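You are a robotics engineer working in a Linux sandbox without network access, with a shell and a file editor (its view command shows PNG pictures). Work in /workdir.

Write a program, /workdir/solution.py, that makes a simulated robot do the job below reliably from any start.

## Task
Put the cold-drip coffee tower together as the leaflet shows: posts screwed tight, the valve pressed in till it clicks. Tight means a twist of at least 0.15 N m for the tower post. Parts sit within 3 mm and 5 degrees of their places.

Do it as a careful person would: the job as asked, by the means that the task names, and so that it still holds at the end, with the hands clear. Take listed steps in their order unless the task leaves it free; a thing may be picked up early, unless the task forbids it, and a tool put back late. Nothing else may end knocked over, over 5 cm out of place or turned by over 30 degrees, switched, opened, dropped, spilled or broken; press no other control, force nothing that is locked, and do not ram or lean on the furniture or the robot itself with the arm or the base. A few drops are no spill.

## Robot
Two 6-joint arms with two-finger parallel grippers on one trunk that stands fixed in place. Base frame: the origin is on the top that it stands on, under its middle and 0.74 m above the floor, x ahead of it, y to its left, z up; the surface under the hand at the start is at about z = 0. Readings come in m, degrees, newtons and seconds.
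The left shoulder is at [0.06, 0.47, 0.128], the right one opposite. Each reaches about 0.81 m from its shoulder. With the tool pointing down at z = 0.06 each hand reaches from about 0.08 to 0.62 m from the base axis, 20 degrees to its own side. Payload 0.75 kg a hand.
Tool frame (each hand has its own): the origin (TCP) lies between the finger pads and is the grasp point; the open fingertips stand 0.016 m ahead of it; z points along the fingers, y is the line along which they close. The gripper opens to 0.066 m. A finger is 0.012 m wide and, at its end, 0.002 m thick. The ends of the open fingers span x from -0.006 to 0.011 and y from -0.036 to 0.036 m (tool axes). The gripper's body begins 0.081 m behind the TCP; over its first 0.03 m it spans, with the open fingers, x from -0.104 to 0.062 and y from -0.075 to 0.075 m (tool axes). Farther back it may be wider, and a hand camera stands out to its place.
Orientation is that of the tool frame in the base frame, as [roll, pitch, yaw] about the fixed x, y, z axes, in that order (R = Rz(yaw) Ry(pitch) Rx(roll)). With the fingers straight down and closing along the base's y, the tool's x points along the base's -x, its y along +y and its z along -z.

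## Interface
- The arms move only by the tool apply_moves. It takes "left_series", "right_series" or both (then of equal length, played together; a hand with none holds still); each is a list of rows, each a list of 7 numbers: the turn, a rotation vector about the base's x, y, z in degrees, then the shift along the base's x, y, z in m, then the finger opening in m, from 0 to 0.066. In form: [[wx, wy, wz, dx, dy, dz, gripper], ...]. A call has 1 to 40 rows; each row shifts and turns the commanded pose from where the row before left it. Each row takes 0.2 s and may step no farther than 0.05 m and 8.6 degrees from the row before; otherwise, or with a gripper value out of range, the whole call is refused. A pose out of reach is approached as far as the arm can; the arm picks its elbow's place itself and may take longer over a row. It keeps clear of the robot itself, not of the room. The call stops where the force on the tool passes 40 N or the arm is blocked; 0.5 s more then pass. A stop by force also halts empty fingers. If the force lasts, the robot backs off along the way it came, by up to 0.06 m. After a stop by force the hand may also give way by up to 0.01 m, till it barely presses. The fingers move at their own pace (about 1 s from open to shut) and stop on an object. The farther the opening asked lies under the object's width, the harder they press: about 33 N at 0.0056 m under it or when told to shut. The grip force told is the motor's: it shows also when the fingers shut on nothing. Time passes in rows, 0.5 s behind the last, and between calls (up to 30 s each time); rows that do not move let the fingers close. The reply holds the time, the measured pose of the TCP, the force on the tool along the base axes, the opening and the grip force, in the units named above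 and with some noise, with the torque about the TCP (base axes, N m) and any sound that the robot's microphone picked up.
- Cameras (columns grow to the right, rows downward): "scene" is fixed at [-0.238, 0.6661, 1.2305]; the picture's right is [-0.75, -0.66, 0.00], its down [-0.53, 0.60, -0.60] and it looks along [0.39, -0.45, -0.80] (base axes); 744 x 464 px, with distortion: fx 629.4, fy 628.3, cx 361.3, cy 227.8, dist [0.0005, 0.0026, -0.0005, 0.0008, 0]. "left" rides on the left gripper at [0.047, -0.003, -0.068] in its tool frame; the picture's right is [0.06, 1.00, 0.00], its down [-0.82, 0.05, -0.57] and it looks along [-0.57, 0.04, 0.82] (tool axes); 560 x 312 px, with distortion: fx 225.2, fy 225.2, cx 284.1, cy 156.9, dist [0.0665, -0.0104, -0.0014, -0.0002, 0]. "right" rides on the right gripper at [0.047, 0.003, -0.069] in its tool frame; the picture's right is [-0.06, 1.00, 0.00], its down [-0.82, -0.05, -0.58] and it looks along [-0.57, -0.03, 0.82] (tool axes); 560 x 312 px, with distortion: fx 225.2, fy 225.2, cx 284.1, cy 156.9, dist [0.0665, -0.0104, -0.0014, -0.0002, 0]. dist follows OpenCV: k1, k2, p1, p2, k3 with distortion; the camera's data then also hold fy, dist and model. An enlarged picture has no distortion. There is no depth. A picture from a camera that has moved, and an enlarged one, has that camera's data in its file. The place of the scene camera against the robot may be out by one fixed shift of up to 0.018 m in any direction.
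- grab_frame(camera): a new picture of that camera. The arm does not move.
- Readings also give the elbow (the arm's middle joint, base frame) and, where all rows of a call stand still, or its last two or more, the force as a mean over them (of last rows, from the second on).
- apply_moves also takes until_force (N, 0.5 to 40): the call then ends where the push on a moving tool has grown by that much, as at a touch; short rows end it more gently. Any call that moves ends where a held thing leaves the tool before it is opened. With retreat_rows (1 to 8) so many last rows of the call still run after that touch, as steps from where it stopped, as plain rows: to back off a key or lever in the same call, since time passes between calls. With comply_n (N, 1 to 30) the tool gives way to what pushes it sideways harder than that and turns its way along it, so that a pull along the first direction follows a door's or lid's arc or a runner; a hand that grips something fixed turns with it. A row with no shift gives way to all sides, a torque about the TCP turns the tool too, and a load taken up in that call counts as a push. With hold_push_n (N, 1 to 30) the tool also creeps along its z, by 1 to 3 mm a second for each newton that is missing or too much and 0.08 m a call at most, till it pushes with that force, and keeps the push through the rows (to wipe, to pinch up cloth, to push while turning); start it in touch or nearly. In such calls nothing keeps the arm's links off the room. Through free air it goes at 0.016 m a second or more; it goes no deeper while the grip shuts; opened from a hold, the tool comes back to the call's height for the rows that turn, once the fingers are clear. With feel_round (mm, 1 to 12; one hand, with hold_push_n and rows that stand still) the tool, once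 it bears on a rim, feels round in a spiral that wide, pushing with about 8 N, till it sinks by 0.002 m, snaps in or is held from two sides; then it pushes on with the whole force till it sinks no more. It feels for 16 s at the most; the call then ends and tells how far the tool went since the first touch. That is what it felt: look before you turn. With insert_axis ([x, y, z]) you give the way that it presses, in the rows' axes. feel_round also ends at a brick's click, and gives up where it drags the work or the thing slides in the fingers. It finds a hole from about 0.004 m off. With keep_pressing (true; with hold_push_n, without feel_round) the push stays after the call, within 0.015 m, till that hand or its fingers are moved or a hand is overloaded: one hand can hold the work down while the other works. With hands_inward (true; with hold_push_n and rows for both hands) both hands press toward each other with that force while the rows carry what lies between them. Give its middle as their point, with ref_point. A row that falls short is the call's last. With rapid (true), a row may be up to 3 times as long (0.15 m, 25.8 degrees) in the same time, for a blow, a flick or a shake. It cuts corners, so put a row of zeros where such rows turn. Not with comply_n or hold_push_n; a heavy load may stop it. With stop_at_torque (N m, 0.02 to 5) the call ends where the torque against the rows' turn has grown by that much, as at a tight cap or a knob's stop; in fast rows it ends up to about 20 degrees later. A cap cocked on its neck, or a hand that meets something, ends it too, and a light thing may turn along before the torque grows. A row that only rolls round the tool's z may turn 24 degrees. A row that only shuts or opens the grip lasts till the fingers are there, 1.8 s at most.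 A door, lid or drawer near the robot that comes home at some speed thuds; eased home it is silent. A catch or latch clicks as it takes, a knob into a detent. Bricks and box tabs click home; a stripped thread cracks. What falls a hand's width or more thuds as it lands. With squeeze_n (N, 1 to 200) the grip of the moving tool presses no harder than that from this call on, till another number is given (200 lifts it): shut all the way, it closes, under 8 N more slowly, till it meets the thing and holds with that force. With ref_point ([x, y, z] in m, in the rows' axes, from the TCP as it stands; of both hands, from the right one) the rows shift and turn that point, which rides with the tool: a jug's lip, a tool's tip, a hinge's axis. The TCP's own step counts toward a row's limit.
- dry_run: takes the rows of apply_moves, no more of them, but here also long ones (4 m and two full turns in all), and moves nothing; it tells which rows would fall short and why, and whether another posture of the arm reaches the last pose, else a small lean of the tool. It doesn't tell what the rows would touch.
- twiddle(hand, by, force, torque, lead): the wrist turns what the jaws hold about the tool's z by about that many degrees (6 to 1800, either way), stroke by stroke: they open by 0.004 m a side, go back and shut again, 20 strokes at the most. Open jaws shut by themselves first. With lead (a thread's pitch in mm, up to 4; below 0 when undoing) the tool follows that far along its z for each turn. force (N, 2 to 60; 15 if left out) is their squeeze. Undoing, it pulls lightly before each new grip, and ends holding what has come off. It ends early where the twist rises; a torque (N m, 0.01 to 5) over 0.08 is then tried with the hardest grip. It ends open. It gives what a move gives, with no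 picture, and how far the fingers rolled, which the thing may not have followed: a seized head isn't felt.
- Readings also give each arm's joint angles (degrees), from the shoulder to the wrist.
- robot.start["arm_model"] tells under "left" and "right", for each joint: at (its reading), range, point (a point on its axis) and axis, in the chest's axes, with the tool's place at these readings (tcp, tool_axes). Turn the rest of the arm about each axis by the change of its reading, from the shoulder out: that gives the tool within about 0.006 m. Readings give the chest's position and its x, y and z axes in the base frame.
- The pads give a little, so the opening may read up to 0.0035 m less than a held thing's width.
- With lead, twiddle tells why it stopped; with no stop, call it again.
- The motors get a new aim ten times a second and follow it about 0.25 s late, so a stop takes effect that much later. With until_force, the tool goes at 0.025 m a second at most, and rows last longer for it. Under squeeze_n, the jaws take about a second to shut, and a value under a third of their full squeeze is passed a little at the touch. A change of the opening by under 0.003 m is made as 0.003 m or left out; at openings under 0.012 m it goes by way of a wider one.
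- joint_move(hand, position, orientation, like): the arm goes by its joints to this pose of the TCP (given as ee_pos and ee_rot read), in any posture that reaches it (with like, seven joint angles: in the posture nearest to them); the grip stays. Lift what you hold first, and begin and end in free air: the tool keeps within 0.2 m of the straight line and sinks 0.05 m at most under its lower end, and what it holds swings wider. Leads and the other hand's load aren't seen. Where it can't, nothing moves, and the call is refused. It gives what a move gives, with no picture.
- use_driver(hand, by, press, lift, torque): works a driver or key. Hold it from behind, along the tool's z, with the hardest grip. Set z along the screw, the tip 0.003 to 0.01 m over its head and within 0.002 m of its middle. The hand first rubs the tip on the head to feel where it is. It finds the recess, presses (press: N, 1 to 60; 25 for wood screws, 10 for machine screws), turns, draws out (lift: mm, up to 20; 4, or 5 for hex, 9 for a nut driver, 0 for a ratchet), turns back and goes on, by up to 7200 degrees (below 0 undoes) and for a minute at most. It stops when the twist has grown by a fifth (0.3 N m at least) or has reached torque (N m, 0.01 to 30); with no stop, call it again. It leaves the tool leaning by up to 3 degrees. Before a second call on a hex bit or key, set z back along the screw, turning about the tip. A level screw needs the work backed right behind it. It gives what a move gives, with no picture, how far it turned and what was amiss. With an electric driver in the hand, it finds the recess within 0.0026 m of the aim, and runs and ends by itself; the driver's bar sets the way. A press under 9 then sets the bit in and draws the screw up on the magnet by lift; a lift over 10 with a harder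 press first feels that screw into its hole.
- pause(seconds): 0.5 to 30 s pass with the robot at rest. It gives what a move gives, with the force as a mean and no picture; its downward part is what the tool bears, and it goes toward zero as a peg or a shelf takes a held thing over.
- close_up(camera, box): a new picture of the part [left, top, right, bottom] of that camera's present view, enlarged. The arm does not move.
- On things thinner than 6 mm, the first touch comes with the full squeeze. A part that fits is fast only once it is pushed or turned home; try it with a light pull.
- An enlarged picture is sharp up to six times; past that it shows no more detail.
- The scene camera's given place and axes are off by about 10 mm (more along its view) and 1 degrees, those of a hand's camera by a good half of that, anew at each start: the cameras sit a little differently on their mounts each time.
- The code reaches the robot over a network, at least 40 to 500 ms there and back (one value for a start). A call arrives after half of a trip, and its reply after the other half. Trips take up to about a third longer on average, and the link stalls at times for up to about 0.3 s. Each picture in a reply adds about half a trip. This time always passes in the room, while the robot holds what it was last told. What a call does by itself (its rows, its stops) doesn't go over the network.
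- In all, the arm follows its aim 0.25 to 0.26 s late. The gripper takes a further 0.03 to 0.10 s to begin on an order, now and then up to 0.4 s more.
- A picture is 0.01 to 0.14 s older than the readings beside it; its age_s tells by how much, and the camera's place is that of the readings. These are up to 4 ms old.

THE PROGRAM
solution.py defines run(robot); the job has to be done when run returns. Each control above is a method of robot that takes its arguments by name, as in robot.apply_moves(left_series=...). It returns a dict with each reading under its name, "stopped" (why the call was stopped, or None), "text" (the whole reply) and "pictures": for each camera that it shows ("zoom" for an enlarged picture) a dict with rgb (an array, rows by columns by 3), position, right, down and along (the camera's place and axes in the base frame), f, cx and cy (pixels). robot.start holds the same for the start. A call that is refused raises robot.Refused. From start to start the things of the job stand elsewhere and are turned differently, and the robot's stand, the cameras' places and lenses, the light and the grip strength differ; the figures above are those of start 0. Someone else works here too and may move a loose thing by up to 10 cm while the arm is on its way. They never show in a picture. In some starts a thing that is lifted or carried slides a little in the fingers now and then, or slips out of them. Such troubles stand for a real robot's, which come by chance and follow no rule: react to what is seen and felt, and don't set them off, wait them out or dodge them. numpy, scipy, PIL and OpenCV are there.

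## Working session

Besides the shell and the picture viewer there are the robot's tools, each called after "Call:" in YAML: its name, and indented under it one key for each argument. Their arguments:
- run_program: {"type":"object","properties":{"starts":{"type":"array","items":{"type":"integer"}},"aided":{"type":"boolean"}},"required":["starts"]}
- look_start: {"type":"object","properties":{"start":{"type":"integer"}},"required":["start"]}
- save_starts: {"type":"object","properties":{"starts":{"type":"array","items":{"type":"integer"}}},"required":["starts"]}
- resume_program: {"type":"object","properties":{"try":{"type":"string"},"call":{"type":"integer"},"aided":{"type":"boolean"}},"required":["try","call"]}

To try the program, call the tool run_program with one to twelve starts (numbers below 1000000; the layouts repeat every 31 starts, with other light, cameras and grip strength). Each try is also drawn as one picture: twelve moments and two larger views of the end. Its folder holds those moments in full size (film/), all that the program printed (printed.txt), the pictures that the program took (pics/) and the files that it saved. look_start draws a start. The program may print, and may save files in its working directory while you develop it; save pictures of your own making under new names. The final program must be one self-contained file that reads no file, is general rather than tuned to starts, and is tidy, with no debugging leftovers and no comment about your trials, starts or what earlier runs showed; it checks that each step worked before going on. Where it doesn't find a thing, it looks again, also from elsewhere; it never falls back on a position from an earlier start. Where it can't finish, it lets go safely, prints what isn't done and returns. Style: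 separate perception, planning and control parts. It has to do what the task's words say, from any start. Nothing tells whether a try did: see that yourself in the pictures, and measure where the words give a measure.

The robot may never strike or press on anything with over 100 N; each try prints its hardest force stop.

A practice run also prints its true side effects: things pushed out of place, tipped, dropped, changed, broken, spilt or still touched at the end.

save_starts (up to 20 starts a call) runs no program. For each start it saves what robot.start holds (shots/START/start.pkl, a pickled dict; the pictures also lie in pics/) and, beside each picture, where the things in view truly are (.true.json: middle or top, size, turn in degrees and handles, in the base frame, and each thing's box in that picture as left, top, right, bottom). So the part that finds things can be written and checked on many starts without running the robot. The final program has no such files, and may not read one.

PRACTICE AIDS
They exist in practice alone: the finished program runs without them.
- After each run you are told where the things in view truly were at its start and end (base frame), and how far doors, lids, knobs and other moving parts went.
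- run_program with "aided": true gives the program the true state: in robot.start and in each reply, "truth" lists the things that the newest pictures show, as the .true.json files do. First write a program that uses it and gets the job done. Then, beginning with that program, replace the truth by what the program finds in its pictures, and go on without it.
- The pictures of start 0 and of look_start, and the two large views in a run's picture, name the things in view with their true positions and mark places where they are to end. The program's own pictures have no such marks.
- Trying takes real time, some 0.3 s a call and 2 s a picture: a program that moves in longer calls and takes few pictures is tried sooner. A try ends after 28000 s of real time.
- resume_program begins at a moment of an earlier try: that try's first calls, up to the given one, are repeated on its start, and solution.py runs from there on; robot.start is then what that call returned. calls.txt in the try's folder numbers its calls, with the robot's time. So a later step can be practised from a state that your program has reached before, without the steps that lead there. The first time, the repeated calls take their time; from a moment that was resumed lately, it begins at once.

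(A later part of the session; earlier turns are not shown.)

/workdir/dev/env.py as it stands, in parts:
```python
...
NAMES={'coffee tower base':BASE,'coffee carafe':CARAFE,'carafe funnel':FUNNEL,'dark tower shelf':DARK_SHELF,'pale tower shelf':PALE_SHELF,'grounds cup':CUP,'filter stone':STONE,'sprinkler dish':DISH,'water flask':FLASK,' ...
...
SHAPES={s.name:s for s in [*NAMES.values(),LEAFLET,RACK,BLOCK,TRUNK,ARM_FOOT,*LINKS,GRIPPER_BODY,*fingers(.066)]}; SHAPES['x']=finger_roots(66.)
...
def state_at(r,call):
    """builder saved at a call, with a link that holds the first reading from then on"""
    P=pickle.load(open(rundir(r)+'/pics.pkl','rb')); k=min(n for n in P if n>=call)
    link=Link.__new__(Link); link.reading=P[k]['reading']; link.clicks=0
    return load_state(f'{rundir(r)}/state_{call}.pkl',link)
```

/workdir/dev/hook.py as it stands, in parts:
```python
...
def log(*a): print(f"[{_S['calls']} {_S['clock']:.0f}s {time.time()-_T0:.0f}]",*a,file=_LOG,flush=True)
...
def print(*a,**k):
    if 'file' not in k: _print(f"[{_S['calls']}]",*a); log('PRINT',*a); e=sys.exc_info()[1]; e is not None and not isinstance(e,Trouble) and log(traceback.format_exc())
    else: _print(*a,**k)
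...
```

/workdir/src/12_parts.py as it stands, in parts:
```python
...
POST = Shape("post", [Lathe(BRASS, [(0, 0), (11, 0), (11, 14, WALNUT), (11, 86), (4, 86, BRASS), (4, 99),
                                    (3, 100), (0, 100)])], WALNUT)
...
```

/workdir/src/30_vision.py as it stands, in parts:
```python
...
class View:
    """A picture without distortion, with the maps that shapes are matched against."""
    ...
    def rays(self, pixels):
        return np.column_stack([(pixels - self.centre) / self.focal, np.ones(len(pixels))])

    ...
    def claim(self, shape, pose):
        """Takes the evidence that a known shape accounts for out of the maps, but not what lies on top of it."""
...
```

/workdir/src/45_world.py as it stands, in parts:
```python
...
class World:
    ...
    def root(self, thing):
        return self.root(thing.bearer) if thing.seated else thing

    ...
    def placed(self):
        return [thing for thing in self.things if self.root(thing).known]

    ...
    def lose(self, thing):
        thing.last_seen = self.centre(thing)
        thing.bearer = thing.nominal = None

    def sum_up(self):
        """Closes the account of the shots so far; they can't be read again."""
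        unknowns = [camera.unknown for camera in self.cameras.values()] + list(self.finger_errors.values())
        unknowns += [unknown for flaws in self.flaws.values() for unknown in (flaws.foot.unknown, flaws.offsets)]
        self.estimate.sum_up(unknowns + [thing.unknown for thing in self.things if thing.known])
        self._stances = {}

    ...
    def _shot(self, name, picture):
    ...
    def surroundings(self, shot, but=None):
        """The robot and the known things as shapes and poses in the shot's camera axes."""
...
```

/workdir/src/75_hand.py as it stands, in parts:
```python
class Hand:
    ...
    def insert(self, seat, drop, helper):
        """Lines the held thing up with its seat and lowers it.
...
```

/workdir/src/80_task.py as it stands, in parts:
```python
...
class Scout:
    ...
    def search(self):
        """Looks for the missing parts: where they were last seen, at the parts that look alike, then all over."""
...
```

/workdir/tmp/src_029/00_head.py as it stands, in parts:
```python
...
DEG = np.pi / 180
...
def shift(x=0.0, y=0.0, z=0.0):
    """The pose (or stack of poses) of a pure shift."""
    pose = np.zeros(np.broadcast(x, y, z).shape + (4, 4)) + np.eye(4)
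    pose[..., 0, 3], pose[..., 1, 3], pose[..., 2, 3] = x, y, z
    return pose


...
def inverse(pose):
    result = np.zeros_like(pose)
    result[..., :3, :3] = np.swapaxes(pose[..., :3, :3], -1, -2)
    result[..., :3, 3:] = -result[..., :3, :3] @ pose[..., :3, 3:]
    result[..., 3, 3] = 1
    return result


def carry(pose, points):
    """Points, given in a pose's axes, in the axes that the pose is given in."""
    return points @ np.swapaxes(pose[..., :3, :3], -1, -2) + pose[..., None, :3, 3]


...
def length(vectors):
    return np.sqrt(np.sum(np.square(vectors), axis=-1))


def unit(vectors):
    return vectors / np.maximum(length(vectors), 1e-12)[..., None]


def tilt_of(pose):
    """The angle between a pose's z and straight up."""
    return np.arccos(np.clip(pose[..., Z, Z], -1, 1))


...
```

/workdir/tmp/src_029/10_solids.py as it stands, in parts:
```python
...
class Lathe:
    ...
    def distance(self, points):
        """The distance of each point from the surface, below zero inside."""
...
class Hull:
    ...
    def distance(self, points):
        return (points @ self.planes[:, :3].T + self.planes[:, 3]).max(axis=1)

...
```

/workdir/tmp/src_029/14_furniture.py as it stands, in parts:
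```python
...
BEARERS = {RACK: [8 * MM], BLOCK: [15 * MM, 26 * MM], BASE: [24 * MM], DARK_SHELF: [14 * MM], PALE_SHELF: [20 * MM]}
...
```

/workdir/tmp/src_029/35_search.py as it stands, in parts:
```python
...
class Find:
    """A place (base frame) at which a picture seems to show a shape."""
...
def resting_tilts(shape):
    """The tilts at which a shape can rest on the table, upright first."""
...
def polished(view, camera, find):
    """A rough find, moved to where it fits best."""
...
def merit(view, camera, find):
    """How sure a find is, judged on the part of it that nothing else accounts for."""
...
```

```bash
cd /workdir && grep -h -B3 RECONSIDERED runs/02[6-9]*/log.txt runs/03*/log.txt | grep -i "reconsider" | cut -c1-110 | paste - - | awk '{print}' | cut -c1-200 | head -70; grep -l RECONSIDERED runs/*/log.txt | wc -l
```

```text
[38 157s 266] reconsider err[3.1 0.5 1.1] tilt 26.6/26	[38 157s 288] RECONSIDERED flask err[ 8.8 -0.1 -7.5] tilt 28.0/26
[728 1141s 1335] reconsider err[ 5.8 -7.3  0.2] tilt 0.0/0	[728 1141s 1340] RECONSIDERED lid err[ 7.6 -8.6  0.3] tilt 0.0/0
[607 991s 1159] reconsider err[ 2.7  1.7 -0.5] tilt 0.0/0	[607 991s 1164] RECONSIDERED filter stone err[ 2.7  1.6 -0.5] tilt 0.0/0
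[95 220s 313] reconsider err[ 2.6  0.2 -0. ] tilt 0.0/0	[95 220s 321] RECONSIDERED carafe err[3.8 1.7 0. ] tilt 0.0/0
[1294 2117s 2283] reconsider err[3.5 1.7 0.2] tilt 0.0/0	[1294 2117s 2286] RECONSIDERED lid err[3.5 1.7 0.3] tilt 0.0/0
[555 839s 832] reconsider err[ 6.8  1.2 -0. ] tilt 0.0/0	[555 839s 839] RECONSIDERED sprinkler dish err[5.8 1.2 0. ] tilt 0.0/0
[572 870s 864] reconsider err[ 5.8  0.9 -0. ] tilt 0.0/0	[572 870s 870] RECONSIDERED sprinkler dish err[6.2 1.1 0. ] tilt 0.0/0
[532 850s 843] reconsider err[ 0.2 -1.4 -0. ] tilt 0.0/0	[532 850s 851] RECONSIDERED cup err[ 0.2 -1.4  0. ] tilt 0.0/0
[779 1207s 1183] reconsider err[-0.7 -0.1  0.2] tilt 0.0/0	[779 1207s 1188] RECONSIDERED lid err[ 0.8 -2.   0.3] tilt 0.0/0
[797 1242s 1210] reconsider err[-0.7 -0.2  0.2] tilt 0.0/0	[797 1242s 1214] RECONSIDERED lid err[-0.8 -0.3  0.3] tilt 0.0/0
[38 110s 171] reconsider err[0.7 4.5 1.7] tilt 27.8/26	[38 110s 203] RECONSIDERED flask err[ 1.2  5.5 -0.7] tilt 25.6/26
[38 131s 194] reconsider err[ 9.3 -0.8 -0.5] tilt 47.3/48	[38 131s 207] RECONSIDERED valve err[ 8.4 -0.4 -0.8] tilt 46.6/48
[43 158s 220] reconsider err[ 8.8 -0.6  1.4] tilt 26.6/26	[43 158s 237] RECONSIDERED flask err[11.   2.2 -2.4] tilt 26.9/26
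[56 196s 264] reconsider err[  1.8 -10.7   5. ] tilt 0.0/48	[56 196s 278] RECONSIDERED valve err[ 8.1 -5.4  3.2] tilt 44.7/48
[63 223s 296] reconsider err[10.4 -0.6 -2. ] tilt 47.2/48	[63 223s 308] RECONSIDERED valve err[10.8 -2.1 -1.2] tilt 44.7/48
[72 261s 330] reconsider err[10.2 -3.8 -3.7] tilt 47.3/48	[72 261s 343] RECONSIDERED valve err[ 7.7 -0.8  0.9] tilt 47.2/48
[77 284s 355] reconsider err[18.  -8.3 -5.3] tilt 28.2/26	[77 284s 363] RECONSIDERED flask err[18.  -8.3 -5.3] tilt 28.2/26
[84 308s 377] reconsider err[ 26.2  10.6 -10.1] tilt 26.7/26	[84 308s 382] RECONSIDERED flask err[16.1  7.6 -8.6] tilt 26.7/26
[93 342s 402] reconsider err[ 16.  -13.3  -6.9] tilt 29.8/26	[93 342s 408] RECONSIDERED flask err[15.6  4.8 -9.9] tilt 25.4/26
[100 365s 421] reconsider err[12.6  4.4 -2.6] tilt 27.0/26	[100 365s 427] RECONSIDERED flask err[11.5  0.4 -2.7] tilt 26.7/26
[562 1233s 1107] reconsider err[9.4 1.5 0. ] tilt 0.0/0	[562 1233s 1111] RECONSIDERED cup err[9.9 1.8 0. ] tilt 0.0/0
[62 161s 220] reconsider err[ 2.3 -0.7 -0. ] tilt 0.0/0	[62 161s 228] RECONSIDERED carafe err[ 2.3 -0.7  0. ] tilt 0.0/0
[633 1066s 1016] reconsider err[ 0.5 -0.5 -0. ] tilt 0.0/0	[633 1066s 1024] RECONSIDERED valve err[ 0.1 -0.2  0. ] tilt 0.0/0
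[66 166s 188] reconsider err[ 1.7 -3.1 -0. ] tilt 0.1/0	[66 166s 197] RECONSIDERED carafe err[  7.8  -7.7 -12.7] tilt 0.3/0
[96 223s 243] reconsider err[ 2.1 -3.4 -0. ] tilt 0.1/0	[96 223s 246] RECONSIDERED carafe err[ 3.  -3.4  0. ] tilt 0.0/0
[166 343s 349] reconsider err[ 1.3 -2.1  0. ] tilt 0.0/0	[166 343s 352] RECONSIDERED funnel err[ 1.3 -2.1  0. ] tilt 0.0/0
[302 594s 564] reconsider err[-0.3 -2.2  0. ] tilt 0.0/0	[302 594s 566] RECONSIDERED post err[-1.5 -4.5  0. ] tilt 0.0/0
[443 845s 798] reconsider err[-0.2 -1.7  0. ] tilt 0.0/0	[443 845s 800] RECONSIDERED post err[-0.2 -1.7  0. ] tilt 0.0/0
[448 858s 808] reconsider err[-0.2 -2.7  0. ] tilt 0.0/0	[448 858s 810] RECONSIDERED post err[-0.3 -2.9  0. ] tilt 0.0/0
[707 1305s 1245] reconsider err[-4.1  3.6 11.3] tilt 89.7/90	[707 1305s 1248] RECONSIDERED cup err[ 0.9 -0.7  3.2] tilt 90.9/90
[775 1429s 1351] reconsider err[-0.7 -4.6 -0.5] tilt 0.0/0	[775 1429s 1355] RECONSIDERED filter stone err[-1.8 -3.2 -0.5] tilt 0.0/0
[842 1547s 1450] reconsider err[-0.3 -1.4  0. ] tilt 0.0/0	[842 1547s 1453] RECONSIDERED sprinkler dish err[-0.5 -0.8  0. ] tilt 0.0/0
[969 1770s 1642] reconsider err[-17.9  12.5  -0. ] tilt 0.0/180	[969 1770s 1645] RECONSIDERED valve err[ 1.9 -3.8 -1.7] tilt 179.5/180
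[38 116s 153] reconsider err[3.4 0.4 1.1] tilt 27.0/26	[38 116s 170] RECONSIDERED flask err[ 8.2  0.8 -9.9] tilt 25.8/26
[91 208s 253] reconsider err[3.4 1.8 0. ] tilt 0.0/0	[91 208s 256] RECONSIDERED funnel err[ 3.1 -0.3  0. ] tilt 0.0/0
[153 290s 319] reconsider err[-6.1  8.  14. ] tilt 89.0/90	[153 290s 322] RECONSIDERED post err[-4.3 -0.6  3.2] tilt 88.0/90
[679 1248s 1314] reconsider err[-2.6  0.1 -0. ] tilt 0.0/0	[679 1248s 1317] RECONSIDERED cup err[-2.6  0.1  0. ] tilt 0.0/0
[688 1263s 1330] reconsider err[-1.  -2.5 -0. ] tilt 0.0/0	[688 1263s 1334] RECONSIDERED cup err[-2.7  3.9  0. ] tilt 0.0/0
[706 1299s 1360] reconsider err[-2.6  0.1  0. ] tilt 0.0/0	[706 1299s 1363] RECONSIDERED cup err[-2.6  0.1  0. ] tilt 0.0/0
[715 1313s 1376] reconsider err[-0.9 -2.5 -0. ] tilt 0.0/0	[715 1313s 1379] RECONSIDERED cup err[-2.3 -3.   0. ] tilt 0.0/0
[779 1422s 1477] reconsider err[-2.9 -1.  -0.5] tilt 0.0/0	[779 1422s 1479] RECONSIDERED filter stone err[-1.8  0.5 -0.5] tilt 0.0/0
[916 1666s 1662] reconsider err[-3.9  0.3 -0.5] tilt 0.0/0	[916 1666s 1664] RECONSIDERED filter stone err[-4.4  0.1 -0.5] tilt 0.0/0
[1140 2057s 2011] reconsider err[-16.1  17.3  -0. ] tilt 0.0/180	[1140 2057s 2015] RECONSIDERED valve err[-1.4  3.2 -3.9] tilt 179.1/180
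[98 212s 235] reconsider err[-2.4 -0.5  0. ] tilt 0.0/0	[98 212s 238] RECONSIDERED funnel err[-2.3 -0.4  0. ] tilt 0.0/0
[858 1700s 1751] reconsider err[-3.6 -0.5 -0.1] tilt 90.1/90	[858 1700s 1754] RECONSIDERED cup err[-2.9 -0.5 -0.3] tilt 89.1/90
[65 151s 184] reconsider err[ 2.1 -0.7 -0. ] tilt 0.0/0	[65 151s 188] RECONSIDERED carafe err[ 3.6 -0.5  0. ] tilt 0.0/0
[116 242s 274] reconsider err[ 0.5 -0.4  0. ] tilt 0.0/0	[116 242s 276] RECONSIDERED funnel err[ 0.5 -0.4  0. ] tilt 0.0/0
[221 404s 432] reconsider err[14.4  6.8  0.8] tilt 62.8/90	[221 404s 434] RECONSIDERED post err[-1.7  0.9  0.8] tilt 90.0/90
[38 121s 152] reconsider err[-0.3  1.2  2.2] tilt 22.8/23	[38 121s 168] RECONSIDERED flask err[ 0.8  2.  -0.7] tilt 22.6/23
[177 373s 399] reconsider err[-4.7 10.7 16.6] tilt 89.1/90	[177 373s 401] RECONSIDERED post err[-1.3  4.   3.1] tilt 90.3/90
[389 587s 656] reconsider err[-3.4  0.9  0. ] tilt 0.0/0	[389 587s 658] RECONSIDERED post err[-4.2  1.8  0. ] tilt 0.0/0
[68 171s 170] reconsider err[ 1.4 -3.2 -0. ] tilt 0.1/0	[68 171s 173] RECONSIDERED carafe err[ 1.5 -4.5  0. ] tilt 0.0/0
[135 286s 265] reconsider err[ 1.1 -2.   0. ] tilt 0.0/0	[135 286s 268] RECONSIDERED funnel err[ 0.9 -2.5  0. ] tilt 0.0/0
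[154 329s 302] reconsider err[ 0.9 -2.4  0. ] tilt 0.0/0	[154 329s 306] RECONSIDERED funnel err[ 0.7 -2.7  0. ] tilt 0.0/0
[290 581s 536] reconsider err[-0.6 -2.3 -0. ] tilt 0.0/0	[290 581s 539] RECONSIDERED post err[-3.5 -5.5  0. ] tilt 0.0/0
[420 818s 784] reconsider err[-0.4 -1.8  0. ] tilt 0.0/0	[420 818s 787] RECONSIDERED post err[-0.3 -3.1  0. ] tilt 0.0/0
[425 831s 796] reconsider err[-0.5 -2.9 -0. ] tilt 0.0/0	[425 831s 799] RECONSIDERED post err[-0.1 -2.5  0. ] tilt 0.0/0
[679 1278s 1261] reconsider err[ 0.6 -2.8 -1.3] tilt 89.9/90	[679 1278s 1265] RECONSIDERED cup err[ 0.6 -2.8 -1.3] tilt 89.9/90
[747 1401s 1383] reconsider err[-1.  -5.1 -0.5] tilt 0.0/0	[747 1401s 1386] RECONSIDERED filter stone err[-1.  -5.1 -0.5] tilt 0.0/0
[815 1524s 1493] reconsider err[-0.9 -2.  -0. ] tilt 0.0/0	[815 1524s 1496] RECONSIDERED sprinkler dish err[-0.9 -2.   0. ] tilt 0.0/0
[965 1795s 1727] reconsider err[ 0.3 -4.8 -0. ] tilt 0.0/0	[965 1795s 1730] RECONSIDERED valve err[ 0.8 -5.7  0. ] tilt 0.0/0
[1065 1964s 1898] reconsider err[ 2.7 -3.7 -0. ] tilt 0.1/0	[1065 1964s 1902] RECONSIDERED flask err[ 3.1 -7.3  0. ] tilt 0.0/0
[1131 2093s 2023] reconsider err[-1.1 -2.4  0.2] tilt 0.0/0	[1131 2093s 2026] RECONSIDERED lid err[-1.1 -2.4  0.3] tilt 0.0/0
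[162 314s 303] reconsider err[-6.9  6.9 13. ] tilt 89.9/90	[162 314s 306] RECONSIDERED post err[-6.9  6.9 13. ] tilt 89.9/90
[748 1356s 1468] reconsider err[-3.4  0.1 -0. ] tilt 0.0/0	[748 1356s 1471] RECONSIDERED cup err[-5.4  2.2  0. ] tilt 0.0/0
[765 1391s 1498] reconsider err[-3.4 -0.  -0. ] tilt 0.0/0	[765 1391s 1501] RECONSIDERED cup err[-3.4 -0.   0. ] tilt 0.0/0
[774 1406s 1514] reconsider err[-2.  -2.8 -0. ] tilt 0.0/0	[774 1406s 1517] RECONSIDERED cup err[-3.7  1.1  0. ] tilt 0.0/0
[790 1446s 1543] reconsider err[-3.4  0.1 -0. ] tilt 0.0/0	[790 1446s 1546] RECONSIDERED cup err[-3.5 -0.1  0. ] tilt 0.0/0
[856 1560s 1645] reconsider err[-3.6 -1.5 -0.5] tilt 0.0/0	[856 1560s 1648] RECONSIDERED filter stone err[-3.2 -0.  -0.5] tilt 0.0/0
[1049 1898s 1949] reconsider err[-15.   17.6  -0. ] tilt 0.0/180	[1049 1898s 1952] RECONSIDERED valve err[ -7.5   1.6 -14.5] tilt 37.4/180
36
```

```bash
cd /workdir && cat > dev/rc0.py <<'EOF'
exec(open('/workdir/dev/env.py').read())
import re
cases=[]
for f in sorted(glob.glob('runs/02[4-9]*/log.txt')+glob.glob('runs/03*/log.txt')):
    run=f.split('/')[1]; L=open(f).read().split('\n')
    hits=[(int(re.match(r'\[(\d+)',l).group(1)),l) for l in L if 'RECONSIDERED' in l]
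    if not hits: continue
    P=pickle.load(open(f'runs/{run}/pics.pkl','rb'))
    states=sorted(int(s.split('_')[-1][:-4]) for s in glob.glob(f'runs/{run}/state_*.pkl'))
    for n,l in hits:
        name=re.search(r'RECONSIDERED (.*?) (err|$)',l+' ').group(1).strip()
        ks=[k for k in sorted(P) if k<=n]; shots=[]
        for k in ks[::-1]:
            shots.insert(0,k)
            if P[k]['name']=='scene': break
        if len(shots)>3: continue
        shape=SHAPES[name]
        st=min([s for s in states if s>=n],default=None)
        if st is None: continue
        try: b=state_at(run,st)
        except Exception as e: print(run,n,'state',e); continue
        w=b.world; w.sum_up()
        tr=[u for k in shots for u in (P[k]['truth'] or []) if NAMES.get(u['name']) is shape]
        if not tr: print(run,n,'no truth'); continue
        S=[]
        for k in shots:
            w.link.reading=P[k]['reading']; pic={**P[k]['pic'],'rgb':cv2.imdecode(P[k]['pic']['rgb'],1)}
            s=w._shot(P[k]['name'],pic); s.view.white=P[k]['white']; S.append(s)
        # the thing: nearest to the scene shot's axis
        cam=S[0].camera.pose; ray=cam[:3,:3]@unit(S[0].view.rays(S[0].view.size[None]/2))[0]
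        off=lambda c: length(np.cross(c-cam[:3,3],ray))
        u=min(tr,key=lambda u:off(np.array(u['centre'])))
        cand=[t for t in w.things if t.shape is shape and w.root(t).known]
        t=min(cand,key=lambda t:length(w.centre(t)-u['centre'])) if cand else None
        if t is not None and (len(cand)==1 and shape is not POST or length(w.centre(t)-u['centre'])<.04 or t.seated and shape is not POST): w.lose(t)
        # first guess
        pose=None
        for k in [k for k in sorted(P) if k<shots[0]][::-1]:
            o=[o for o in P[k]['obs'] if o['shape']==name and o['verdict']]
            if o:
                w.link.reading=P[k]['reading']; s=w._shot(P[k]['name'],{**P[k]['pic'],'rgb':cv2.imdecode(P[k]['pic']['rgb'],1)})
                ps=[s.camera.pose@x['pose'] for x in o]; p=min(ps,key=lambda p:length(carry(p,shape.centre[None])[0]-u['centre']))
                if length(carry(p,shape.centre[None])[0]-u['centre'])<.06: pose=p; break
        if pose is None: print(run,n,'no first'); continue
        centre=carry(pose,shape.centre[None])[0]; floors=[0]
        for other in w.placed():
            if not other.bearer and other.shape.distance(carry(inverse(w.pose(other)), centre[None]))[0] < 0.04: floors += BEARERS.get(other.shape, [])
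        nm=lambda s:s.name
        cases.append(dict(run=run,n=n,name=name,truth=u,pose=pose,floors=floors,shots=[dict(name=s.name,pic=s.view.picture,white=s.view.white,cam=s.camera.pose,sur=w.surroundings(s)) for s in S]))
        for s in cases[-1]['shots']: s['sur']=[(x.name,T) for x,T in s['sur']]
print(len(cases)); pickle.dump(cases,open('tmp/rc.pkl','wb'))
import collections; print(collections.Counter((c['name'],round(c['truth']['tilt']/20)*20) for c in cases))
EOF
time python3 dev/rc0.py 2>&1 | tail -30
```

```text
025_start11 38 no first
025_start11 56 no first
161
Counter({('carafe', 0): 35, ('flask', 20): 31, ('sprinkler dish', 0): 23, ('cup', 0): 11, ('post', 0): 10, ('filter stone', 0): 10, ('funnel', 0): 9, ('valve', 40): 6, ('valve', 0): 5, ('cup', 80): 5, ('post', 80): 5, ('valve', 180): 4, ('lid', 0): 3, ('flask', 0): 3, ('valve', 140): 1})
real	0m44.379s
user	0m33.338s
sys	0m3.610s
```

```bash
cd /workdir && cat src/40_estimate.py | sed -n 1,183p
```

```text
@dataclass(eq=False)
class Unknown:
    """Some numbers that are believed to be near zero, within `doubt`."""
    doubt: np.ndarray
    value: np.ndarray
    index: np.ndarray


def moved_to(slopes, lever):
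    """Slopes of a nudge, restated for an origin that lies `lever` away."""
    moved = slopes.copy()
    moved[:3] -= cross_matrix(lever) @ slopes[3:]
    return moved


class Place:
    """A pose, given against a parent place up to an unknown nudge."""

    def __init__(self, parent, nominal, unknown=None):
        self.parent, self.nominal, self.unknown = parent, nominal, unknown

    @property
    def local(self):
        return nudged(self.nominal, self.unknown.value) if self.unknown else self.nominal

    def locate(self, known):
        """The pose in the base frame, the slopes of its nudge, and the unknowns' indices that these are for."""
        if self not in known:
            known[self] = self._locate(known)
        return known[self]

    def _locate(self, known):
        parent, slopes, index = (np.eye(4), np.zeros((6, 0)), np.zeros(0, int))
        if self.parent:
            parent, slopes, index = self.parent.locate(known)
        pose = parent @ self.local
        slopes = moved_to(slopes, pose[:3, 3] - parent[:3, 3])
        if self.unknown:
            slopes = np.hstack([slopes, np.kron(np.eye(2), parent[:3, :3])])
            index = np.concatenate([index, self.unknown.index])
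        return pose, slopes, index

    @property
    def pose(self):
        return self.locate({})[0]


class Flaws:
    """How an arm truly stands against its readings: its foot is a little off, and so is each joint."""
    FOOT = [2.5 * MM, 2 * MM, 0.8 * MM, 0.1 * DEG, 0.2 * DEG, 0.3 * DEG]
    JOINTS = np.array([0.8, 0.7, 0.7, 2.5, 1.8, 2.5]) * DEG

    def __init__(self, hand, estimate):
        self.hand = hand
        self.foot = Place(None, np.eye(4), estimate.unknown(self.FOOT))
        self.offsets = estimate.unknown(self.JOINTS)

    def links(self, q):
        """The true poses of the links and the tool at these readings."""
        return list(self.foot.local @ np.array(link_poses(self.hand, q + self.offsets.value)))

    def readings(self, tool):
        """The readings at which the tool truly has this pose."""
        return joints_for(self.hand, inverse(self.foot.local) @ tool) - self.offsets.value


class Stance(Place):
    """The tool's true place at one reading of the joints; its own nudge is what the flaws don't explain."""
    DOUBT = [0.25 * MM] * 3 + [0.08 * DEG] * 3

    def __init__(self, flaws, q, estimate):
        super().__init__(flaws.foot, None, estimate.unknown(self.DOUBT))
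        self.flaws, self.q = flaws, q

    def _locate(self, known):
        foot, slopes, index = self.parent.locate(known)
        links = self.flaws.links(self.q)
        tcp = links[-1][:3, 3]
        slopes = np.hstack([moved_to(slopes, tcp - foot[:3, 3]), joint_twists(links, tcp), np.eye(6)])
        index = np.concatenate([index, self.flaws.offsets.index, self.unknown.index])
        return nudged(links[-1], self.unknown.value), slopes, index


def relate(viewer, place, known):
    """One place in another's axes: the pose, the slopes of its nudge, and their unknowns' indices."""
    viewer_pose, viewer_slopes, viewer_index = viewer.locate(known)
    pose, slopes, index = place.locate(known)
    slopes = np.hstack([slopes, -moved_to(viewer_slopes, pose[:3, 3] - viewer_pose[:3, 3])])
    index, column = np.unique(np.concatenate([index, viewer_index]), return_inverse=True)
    slopes = np.kron(np.eye(2), viewer_pose[:3, :3].T) @ slopes @ np.eye(len(index))[column]
    return inverse(viewer_pose) @ pose, slopes, index


@dataclass(eq=False)
class Sighting:
    camera: Place
    place: Place
    match: Match
    thing: object
    misfit: float = 0.0


class Estimate:
    """The least-squares account of all sightings: where things are, and how arms and cameras err."""
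    FADING = 0.25

    def __init__(self):
        self.unknowns, self.sightings = [], []
        self.covariance = np.zeros((0, 0))
        self.earlier_values, self.earlier_information = np.zeros(0), np.zeros((0, 0))

    def unknown(self, doubt):
        doubt = np.array(doubt, float)
        self.unknowns.append(Unknown(doubt, 0 * doubt, len(self.covariance) + np.arange(len(doubt))))
        self.covariance = linalg.block_diag(self.covariance, np.diag(doubt ** 2))
        return self.unknowns[-1]

    def expect(self, viewer, place):
        """One place's pose in another's axes, and the spread of that."""
        pose, slopes, index = relate(viewer, place, {})
        return pose, slopes @ self.covariance[np.ix_(index, index)] @ slopes.T

    def _residual(self, sighting, known):
        pose, slopes, index = relate(sighting.camera, sighting.place, known)
        match = sighting.match
        residual = match.weights @ nudge_between(match.pose, pose, sighting.thing.shape.round) - match.pull
        return residual, match.weights @ slopes, index

    def add(self, sighting, limit):
        """Takes a sighting in at once, unless it goes against what is known by more than the limit."""
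        residual, slopes, index = self._residual(sighting, {})
        shared = self.covariance[:, index] @ slopes.T
        expected = np.linalg.inv(slopes @ shared[index] + np.eye(6))
        sighting.misfit = residual @ expected @ residual
        if sighting.misfit > limit:
            return False
        self.sightings.append(sighting)
        self.covariance -= shared @ expected @ shared.T
        self._step(-shared @ expected @ residual)
        return True

    def widen(self, unknown, times):
        """Makes less of a first guess that came from a picture, so that the picture doesn't count twice."""
        unknown.doubt[:3] *= np.where(unknown.doubt[:3] > 1 * MM, times, 1)
        self.solve(1)

    def _step(self, step):
        for unknown in self.unknowns:
            unknown.value = unknown.value + step[unknown.index]

    def solve(self, rounds=2):
        """Weighs all sightings anew, giving less weight to those that disagree with the rest."""
        doubt = np.concatenate([unknown.doubt for unknown in self.unknowns])
        fresh = doubt[len(self.earlier_values):]
        for _ in range(rounds):
            information = linalg.block_diag(self.earlier_information, np.diag(fresh ** -2.0))
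            values = np.concatenate([unknown.value for unknown in self.unknowns])
            demand = information @ (np.append(self.earlier_values, 0 * fresh) - values)
            known = {}
            for sighting in self.sightings:
                residual, slopes, index = self._residual(sighting, known)
                sighting.misfit = residual @ residual
                weighted = slopes.T / (1 + (sighting.misfit / 20) ** 2)
                information[np.ix_(index, index)] += weighted @ slopes
                demand[index] -= weighted @ residual
            scale = np.outer(doubt, doubt)
            self.covariance = np.linalg.inv(information * scale) * scale
            self._step(self.covariance @ demand)

    def sum_up(self, unknowns):
        """Keeps what the sightings tell of these unknowns, a little faded, and forgets all else."""
        index = np.concatenate([unknown.index for unknown in unknowns])
        doubt = np.concatenate([unknown.doubt for unknown in unknowns])
        scale = np.outer(doubt, doubt)
        information = (1 - self.FADING) * np.linalg.inv(self.covariance[np.ix_(index, index)] / scale)
        information += self.FADING * np.eye(len(index))
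        self.covariance, self.earlier_information = np.linalg.inv(information) * scale, information / scale
        self.earlier_values = np.concatenate([unknown.value for unknown in unknowns])
        self.unknowns, self.sightings = unknowns, []
        for unknown, new_index in zip(unknowns, np.arange(len(index)).reshape(-1, 6)):
            unknown.index = new_index
```

```bash
cd /workdir && cat > dev/rc1.py <<'EOF'
exec(open('/workdir/dev/env.py').read())
from multiprocessing import Pool
cases=pickle.load(open('tmp/rc.pkl','rb'))
def views_of(c):
    out=[]
    for s in c['shots']:
        v=View(s['pic']); v.white=s['white']
        for n,T in s['sur']: v.claim(SHAPES[n],T)
        out.append((v,s['cam']))
    return out
def one(i):
    c=cases[i]; views=views_of(c); shape=SHAPES[c['name']]; pose=c['pose']
    rivals=[Find(shape,pose,0.0)]
    for (view,camera),floor in itertools.product(views,c['floors']):
        finds=search(view,shift(z=-floor)@camera,shape,resting_tilts(shape),carry(pose,shape.centre[None]))
        rivals+=[Find(shape,shift(z=floor)@f.pose,f.score) for f in finds]
    R=[]
    for f in rivals:
        ps=[polished(v,cam,f) for v,cam in views]
        R.append(dict(pose=f.pose,pol=[p.pose for p in ps],sup=[p.support for p in ps],merit=[merit(v,cam,p) for (v,cam),p in zip(views,ps)]))
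    return R
if __name__=='__main__':
    with Pool(2) as p: out=p.map(one,range(len(cases)),1)
    pickle.dump(out,open('tmp/rc1.pkl','wb'))
EOF
time timeout 570 python3 dev/rc1.py
```

```text
real	5m18.275s
user	10m24.366s
sys	0m3.239s
```

```bash
cd /workdir && cat > dev/rc2.py <<'EOF'
exec(open('/workdir/dev/env.py').read())
cases=pickle.load(open('tmp/rc.pkl','rb')); out=pickle.load(open('tmp/rc1.pkl','rb'))
def right(c,r):
    s=SHAPES[c['name']]; u=c['truth']; ce=carry(r['pose'],s.centre[None])[0]
    return abs(tilt_of(r['pose'])/DEG-u['tilt'])<14 and length(ce-u['centre'])<.022
def spread(c,r):
    s=SHAPES[c['name']]; cs=np.array([carry(p,s.centre[None])[0] for p in r['pol']]); ce=carry(r['pose'],s.centre[None])[0]
    return length(cs-cs.mean(0))
rows=[]
for i,(c,R) in enumerate(zip(cases,out)):
    v=np.array([sum(r['merit']) for r in R]); ok=np.array([right(c,r) for r in R])
    if not ok.any(): print(i,c['run'],c['n'],c['name'],'no right rival',c['truth']['tilt'],[round(tilt_of(r['pose'])/DEG) for r in R]); continue
    if ok.all(): continue
    a=np.flatnonzero(ok)[v[ok].argmax()]; b=np.flatnonzero(~ok)[v[~ok].argmax()]
    rows.append((v[a]-v[b],i,a,b))
for m,i,a,b in sorted(rows)[:34]:
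    c=cases[i]; R=out[i]; s=SHAPES[c['name']]
    print(i,c['run'],c['n'],c['name'][:6],'tilt',c['truth']['tilt'],'inc ok' if right(c,R[0]) else 'inc BAD','m %.2f'%m,np.array(R[a]['merit']),'%.0f'%(spread(c,R[a]).max()*1000),'| wrong %.0f'%(tilt_of(R[b]['pose'])/DEG),'d%.0f'%(1000*length(carry(R[b]['pose'],s.centre[None])[0]-c['truth']['centre'])),np.array(R[b]['merit']),'%.0f'%(spread(c,R[b]).max()*1000))
EOF
python3 dev/rc2.py
```

```text
12 025_start11 133 sprinkler dish no right rival 0 [1]
27 025_start11 241 sprinkler dish no right rival 0 [1, 168, 2, 89]
136 029_start43 1088 valve no right rival 145 [0, 1, 41, 180, 53, 54, 44, 40, 58, 179]
158 031_start78 637 valve no right rival 0 [0, 46, 1, 45, 35, 36, 47, 180, 33, 36]
152 031_start65 87 carafe tilt 0 inc ok m -0.10 [1.01 1.03 1.07] 2 | wrong 169 d31 [1.06 1.06 1.08] 9
63 025_start5 66 flask tilt 26 inc ok m -0.09 [0.93 0.88 0.94] 5 | wrong 26 d27 [0.94 0.94 0.97] 10
64 025_start5 73 flask tilt 26 inc BAD m -0.08 [0.93 0.88 0.9 ] 6 | wrong 25 d26 [0.93 0.94 0.93] 9
9 025_start11 115 sprink tilt 0 inc BAD m -0.07 [0.69 0.53 0.65] 10 | wrong 176 d7 [0.44 0.75 0.75] 3
66 025_start5 93 flask tilt 26 inc BAD m -0.03 [0.96 0.83 0.92] 4 | wrong 26 d32 [0.97 0.81 0.96] 13
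60 025_start5 43 flask tilt 26 inc BAD m -0.00 [0.94 0.89 0.94] 6 | wrong 27 d25 [0.92 0.92 0.93] 9
61 025_start5 50 flask tilt 26 inc BAD m -0.00 [0.92 0.9  0.98] 8 | wrong 27 d24 [0.93 0.91 0.96] 9
82 027_start36 77 flask tilt 26 inc ok m -0.00 [0.94 0.87 0.88] 8 | wrong 27 d23 [0.9  0.88 0.92] 8
62 025_start5 59 flask tilt 26 inc BAD m 0.00 [0.91 0.87 0.84] 6 | wrong 27 d26 [0.92 0.82 0.87] 15
67 025_start5 100 flask tilt 26 inc BAD m 0.02 [0.9  0.89 0.91] 7 | wrong 27 d23 [0.91 0.89 0.87] 9
65 025_start5 84 flask tilt 26 inc BAD m 0.03 [0.9  0.85 0.89] 6 | wrong 27 d24 [0.89 0.86 0.86] 8
51 025_start16 38 flask tilt 23 inc ok m 0.05 [0.98 0.85 0.81] 10 | wrong 23 d23 [0.93 0.78 0.88] 12
108 028_start43 1140 valve tilt 180 inc BAD m 0.06 [0.93 0.94 0.98] 4 | wrong 36 d18 [1.05 0.87 0.88] 8
55 025_start16 68 flask tilt 23 inc ok m 0.07 [0.96 0.87 0.83] 7 | wrong 39 d15 [0.94 0.84 0.82] 7
57 025_start16 88 flask tilt 23 inc BAD m 0.07 [0.11 0.88 0.93] 7 | wrong 5 d3 [0.07 0.9  0.88] 4
19 025_start11 185 sprink tilt 0 inc ok m 0.07 [0.33 0.89 0.85] 11 | wrong 180 d5 [0.45 0.75 0.79] 2
25 025_start11 226 sprink tilt 0 inc ok m 0.08 [0.2  0.92 0.87] 7 | wrong 179 d5 [0.37 0.76 0.78] 2
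24 025_start11 219 carafe tilt 0 inc BAD m 0.10 [0.66 1.11 0.99] 5 | wrong 167 d35 [0.44 1.16 1.07] 14
35 025_start11 313 sprink tilt 0 inc ok m 0.11 [0.27 0.84 0.89] 9 | wrong 178 d6 [0.35 0.75 0.78] 2
134 029_start43 1049 valve tilt 180 inc BAD m 0.12 [0.91 0.92 0.84] 3 | wrong 1 d19 [1.01 0.81 0.72] 12
49 025_start11 492 carafe tilt 0 inc BAD m 0.13 [0.68 1.12 1.02] 3 | wrong 167 d35 [0.47 1.15 1.07] 6
117 029_start41 68 carafe tilt 0 inc ok m 0.13 [1.05 1.1  1.02] 9 | wrong 168 d40 [0.82 1.16 1.05] 5
37 025_start11 340 carafe tilt 0 inc BAD m 0.14 [0.74 1.09 0.98] 7 | wrong 178 d32 [0.47 1.14 1.07] 14
89 028_start41 66 carafe tilt 0 inc ok m 0.15 [1.08 1.09 1.03] 7 | wrong 177 d37 [0.79 1.15 1.1 ] 4
44 025_start11 441 carafe tilt 0 inc ok m 0.15 [0.7  1.03 1.08] 4 | wrong 167 d30 [0.43 1.15 1.08] 14
90 028_start41 96 carafe tilt 0 inc ok m 0.16 [1.03 1.08 1.  ] 7 | wrong 174 d40 [0.77 1.1  1.08] 5
32 025_start11 293 carafe tilt 0 inc BAD m 0.17 [0.52 1.07 1.  ] 5 | wrong 164 d32 [0.26 1.13 1.01] 19
83 027_start36 84 flask tilt 26 inc BAD m 0.17 [1.   0.89 0.9 ] 9 | wrong 27 d28 [0.97 0.79 0.86] 13
87 027_start37 62 carafe tilt 0 inc ok m 0.18 [0.89 1.08 1.08] 4 | wrong 175 d38 [0.67 1.07 1.14] 12
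78 027_start36 43 flask tilt 26 inc ok m 0.19 [0.98 0.87 0.9 ] 7 | wrong 19 d26 [0.86 0.76 0.93] 15
16 025_start11 162 sprink tilt 0 inc ok m 0.19 [0.24 0.87 0.91] 7 | wrong 180 d6 [0.3  0.75 0.77] 3
147 030_start63 753 flask tilt 0 inc ok m 0.20 [1.02 1.03 0.99] 8 | wrong 22 d5 [1.1  0.84 0.9 ] 6
143 029_start47 38 flask tilt 23 inc ok m 0.21 [0.97 0.88 0.89] 10 | wrong 22 d27 [0.83 0.82 0.88] 6
10 025_start11 120 flask tilt 26 inc BAD m 0.23 [0.58 0.81 0.76] 8 | wrong 1 d12 [0.36 0.82 0.74] 4
```

```bash
cd /workdir && cat > dev/rc3.py <<'EOF'
exec(open('/workdir/dev/rc2.py').read().split("rows=[]")[0])
def low(c,p): return carry(p,SHAPES[c['name']].skin)[:,Z].min()*1000
def evaluate(vote,show=14):
    rows=[]
    for i,(c,R) in enumerate(zip(cases,out)):
        if c['run'] in('025_start11','025_start5','027_start36'): continue
        v=np.array([vote(c,r,k) for k,r in enumerate(R)]); ok=np.array([right(c,r) for r in R])
        if not ok.any() or ok.all(): continue
        a=np.flatnonzero(ok)[v[ok].argmax()]; b=np.flatnonzero(~ok)[v[~ok].argmax()]
        rows.append((v[a]-v[b],i,a,b))
    for m,i,a,b in sorted(rows)[:show]:
        c=cases[i]; R=out[i]; s=SHAPES[c['name']]
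        print(i,c['run'],c['n'],c['name'][:6],'tilt',c['truth']['tilt'],c['floors'],'m %.2f'%m,np.array(R[a]['merit']),'low %.0f'%low(c,R[a]['pose']),np.round([low(c,p) for p in R[a]['pol']]),'| wrong %.0f'%(tilt_of(R[b]['pose'])/DEG),np.array(R[b]['merit']),'low %.0f'%low(c,R[b]['pose']),np.round([low(c,p) for p in R[b]['pol']]))
if __name__=='__main__':
    evaluate(lambda c,r,k:sum(r['merit']))
    print()
    sunk=lambda c,p:max(0,-low(c,p)-5)
    evaluate(lambda c,r,k:sum(m-0.01*sunk(c,p) for m,p in zip(r['merit'],r['pol'])))
EOF
python3 dev/rc3.py; python3 - <<'EOF'
import pickle
c=pickle.load(open('/workdir/tmp/rc.pkl','rb'))[158]; print(c['truth'],c['pose'][:3,3])
EOF
```

```text
152 031_start65 87 carafe tilt 0 [0] m -0.10 [1.01 1.03 1.07] low -2 [-2. -6. -6.] | wrong 169 [1.06 1.06 1.08] low -35 [-56. -40. -41.]
51 025_start16 38 flask tilt 23 [0, 0.015, 0.026000000000000002] m 0.05 [0.98 0.85 0.81] low -9 [-14.  -4. -11.] | wrong 23 [0.93 0.78 0.88] low 17 [-9.  6.  7.]
108 028_start43 1140 valve tilt 180 [0] m 0.06 [0.93 0.94 0.98] low -5 [ 1. -1. -5.] | wrong 36 [1.05 0.87 0.88] low -13 [-11. -10. -21.]
55 025_start16 68 flask tilt 23 [0, 0.015, 0.026000000000000002] m 0.07 [0.96 0.87 0.83] low 6 [-9. -3.  1.] | wrong 39 [0.94 0.84 0.82] low -18 [-11. -18. -10.]
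57 025_start16 88 flask tilt 23 [0] m 0.07 [0.11 0.88 0.93] low -3 [-10.  -3.   1.] | wrong 5 [0.07 0.9  0.88] low 0 [-2.  3. -2.]
134 029_start43 1049 valve tilt 180 [0] m 0.12 [0.91 0.92 0.84] low -3 [ 1. -0. -3.] | wrong 1 [1.01 0.81 0.72] low -6 [ -8. -11.  -3.]
117 029_start41 68 carafe tilt 0 [0] m 0.13 [1.05 1.1  1.02] low -5 [-15.  -6.  -5.] | wrong 168 [0.82 1.16 1.05] low -44 [-46. -45. -44.]
89 028_start41 66 carafe tilt 0 [0] m 0.15 [1.08 1.09 1.03] low -0 [-14.  -7.  -5.] | wrong 177 [0.79 1.15 1.1 ] low -39 [-42. -39. -39.]
90 028_start41 96 carafe tilt 0 [0] m 0.16 [1.03 1.08 1.  ] low -6 [-13.  -6.  -7.] | wrong 174 [0.77 1.1  1.08] low -42 [-46. -40. -43.]
87 027_start37 62 carafe tilt 0 [0] m 0.18 [0.89 1.08 1.08] low 1 [-5. -5. -5.] | wrong 175 [0.67 1.07 1.14] low -40 [-31. -38. -40.]
147 030_start63 753 flask tilt 0 [0] m 0.20 [1.02 1.03 0.99] low -10 [ -7. -11.  -0.] | wrong 22 [1.1  0.84 0.9 ] low -7 [ -5.  -8. -11.]
143 029_start47 38 flask tilt 23 [0, 0.015, 0.026000000000000002] m 0.21 [0.97 0.88 0.89] low -16 [-15.  -2. -17.] | wrong 22 [0.83 0.82 0.88] low 20 [12. 12.  5.]
53 025_start16 54 flask tilt 23 [0, 0.015, 0.026000000000000002] m 0.23 [0.91 0.89 0.9 ] low -13 [-12.  -7. -12.] | wrong 24 [0.75 0.86 0.85] low 22 [19.  2. 13.]
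127 029_start41 1065 flask tilt 0 [0] m 0.25 [1.09 1.02 1.03] low -6 [-14.  -7.  -7.] | wrong 18 [1.   0.97 0.92] low -5 [-16.  -5.   4.]

51 025_start16 38 flask tilt 23 [0, 0.015, 0.026000000000000002] m -0.06 [0.98 0.85 0.81] low -9 [-14.  -4. -11.] | wrong 23 [0.93 0.78 0.88] low 17 [-9.  6.  7.]
57 025_start16 88 flask tilt 23 [0] m 0.04 [0.1 0.9 0.9] low 1 [-2. -3.  1.] | wrong 5 [0.07 0.9  0.88] low 0 [-2.  3. -2.]
143 029_start47 38 flask tilt 23 [0, 0.015, 0.026000000000000002] m 0.10 [0.96 0.94 0.82] low 2 [-14.  -1.   2.] | wrong 22 [0.83 0.82 0.88] low 20 [12. 12.  5.]
53 025_start16 54 flask tilt 23 [0, 0.015, 0.026000000000000002] m 0.13 [0.94 0.86 0.82] low 7 [-8. -4.  1.] | wrong 24 [0.75 0.86 0.85] low 22 [19.  2. 13.]
114 028_start47 38 flask tilt 23 [0, 0.015, 0.026000000000000002] m 0.17 [0.95 0.89 0.85] low 1 [-9. -1. -8.] | wrong 23 [0.77 0.82 0.86] low 20 [22. 10.  8.]
69 026_start11 38 flask tilt 26 [0, 0.015, 0.026000000000000002] m 0.21 [0.52 0.83 0.66] low 1 [ -4. -13.  -5.] | wrong 28 [0.44 0.72 0.56] low 15 [11.  1. -3.]
134 029_start43 1049 valve tilt 180 [0] m 0.21 [0.91 0.92 0.84] low -3 [ 1. -0. -3.] | wrong 1 [1.01 0.81 0.72] low -6 [ -8. -11.  -3.]
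147 030_start63 753 flask tilt 0 [0] m 0.22 [1.02 1.01 0.99] low -1 [ -5. -11.  -2.] | wrong 22 [1.1  0.84 0.9 ] low -7 [ -5.  -8. -11.]
127 029_start41 1065 flask tilt 0 [0] m 0.22 [1.09 1.02 1.03] low -6 [-14.  -7.  -7.] | wrong 18 [1.   0.97 0.92] low -5 [-16.  -5.   4.]
55 025_start16 68 flask tilt 23 [0, 0.015, 0.026000000000000002] m 0.24 [0.96 0.87 0.83] low 6 [-9. -3.  1.] | wrong 4 [0.68 0.81 0.89] low 9 [2. 4. 6.]
157 031_start78 40 flask tilt 23 [0, 0.015, 0.026000000000000002] m 0.24 [0.87 0.83 0.88] low 3 [-12.  -3.  -1.] | wrong 2 [0.69 0.76 0.81] low 5 [3. 8. 5.]
153 031_start73 38 flask tilt 26 [0, 0.015, 0.026000000000000002] m 0.25 [0.81 0.78 0.89] low -2 [-9. -6. -3.] | wrong 37 [0.73 0.6  0.86] low 16 [12. 13. -0.]
99 028_start42 38 flask tilt 26 [0, 0.015, 0.026000000000000002] m 0.28 [0.84 0.81 0.76] low -3 [-13. -11.  -8.] | wrong 26 [0.61 0.73 0.61] low 24 [21.  4.  0.]
56 025_start16 79 flask tilt 23 [0, 0.015, 0.026000000000000002] m 0.30 [0.83 0.87 0.84] low 11 [2. 5. 1.] | wrong 2 [0.68 0.77 0.79] low -1 [-4.  5. -0.]
{'name': 'drip valve', 'centre': [0.535, -0.325, 0.02], 'size': [0.048, 0.048, 0.04], 'yaw': 19.0, 'tilt': 0, 'foot_top_z': [0.0, 0.04]} [ 5.20045452e-01 -3.68063146e-01 -3.70511731e-04]
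```

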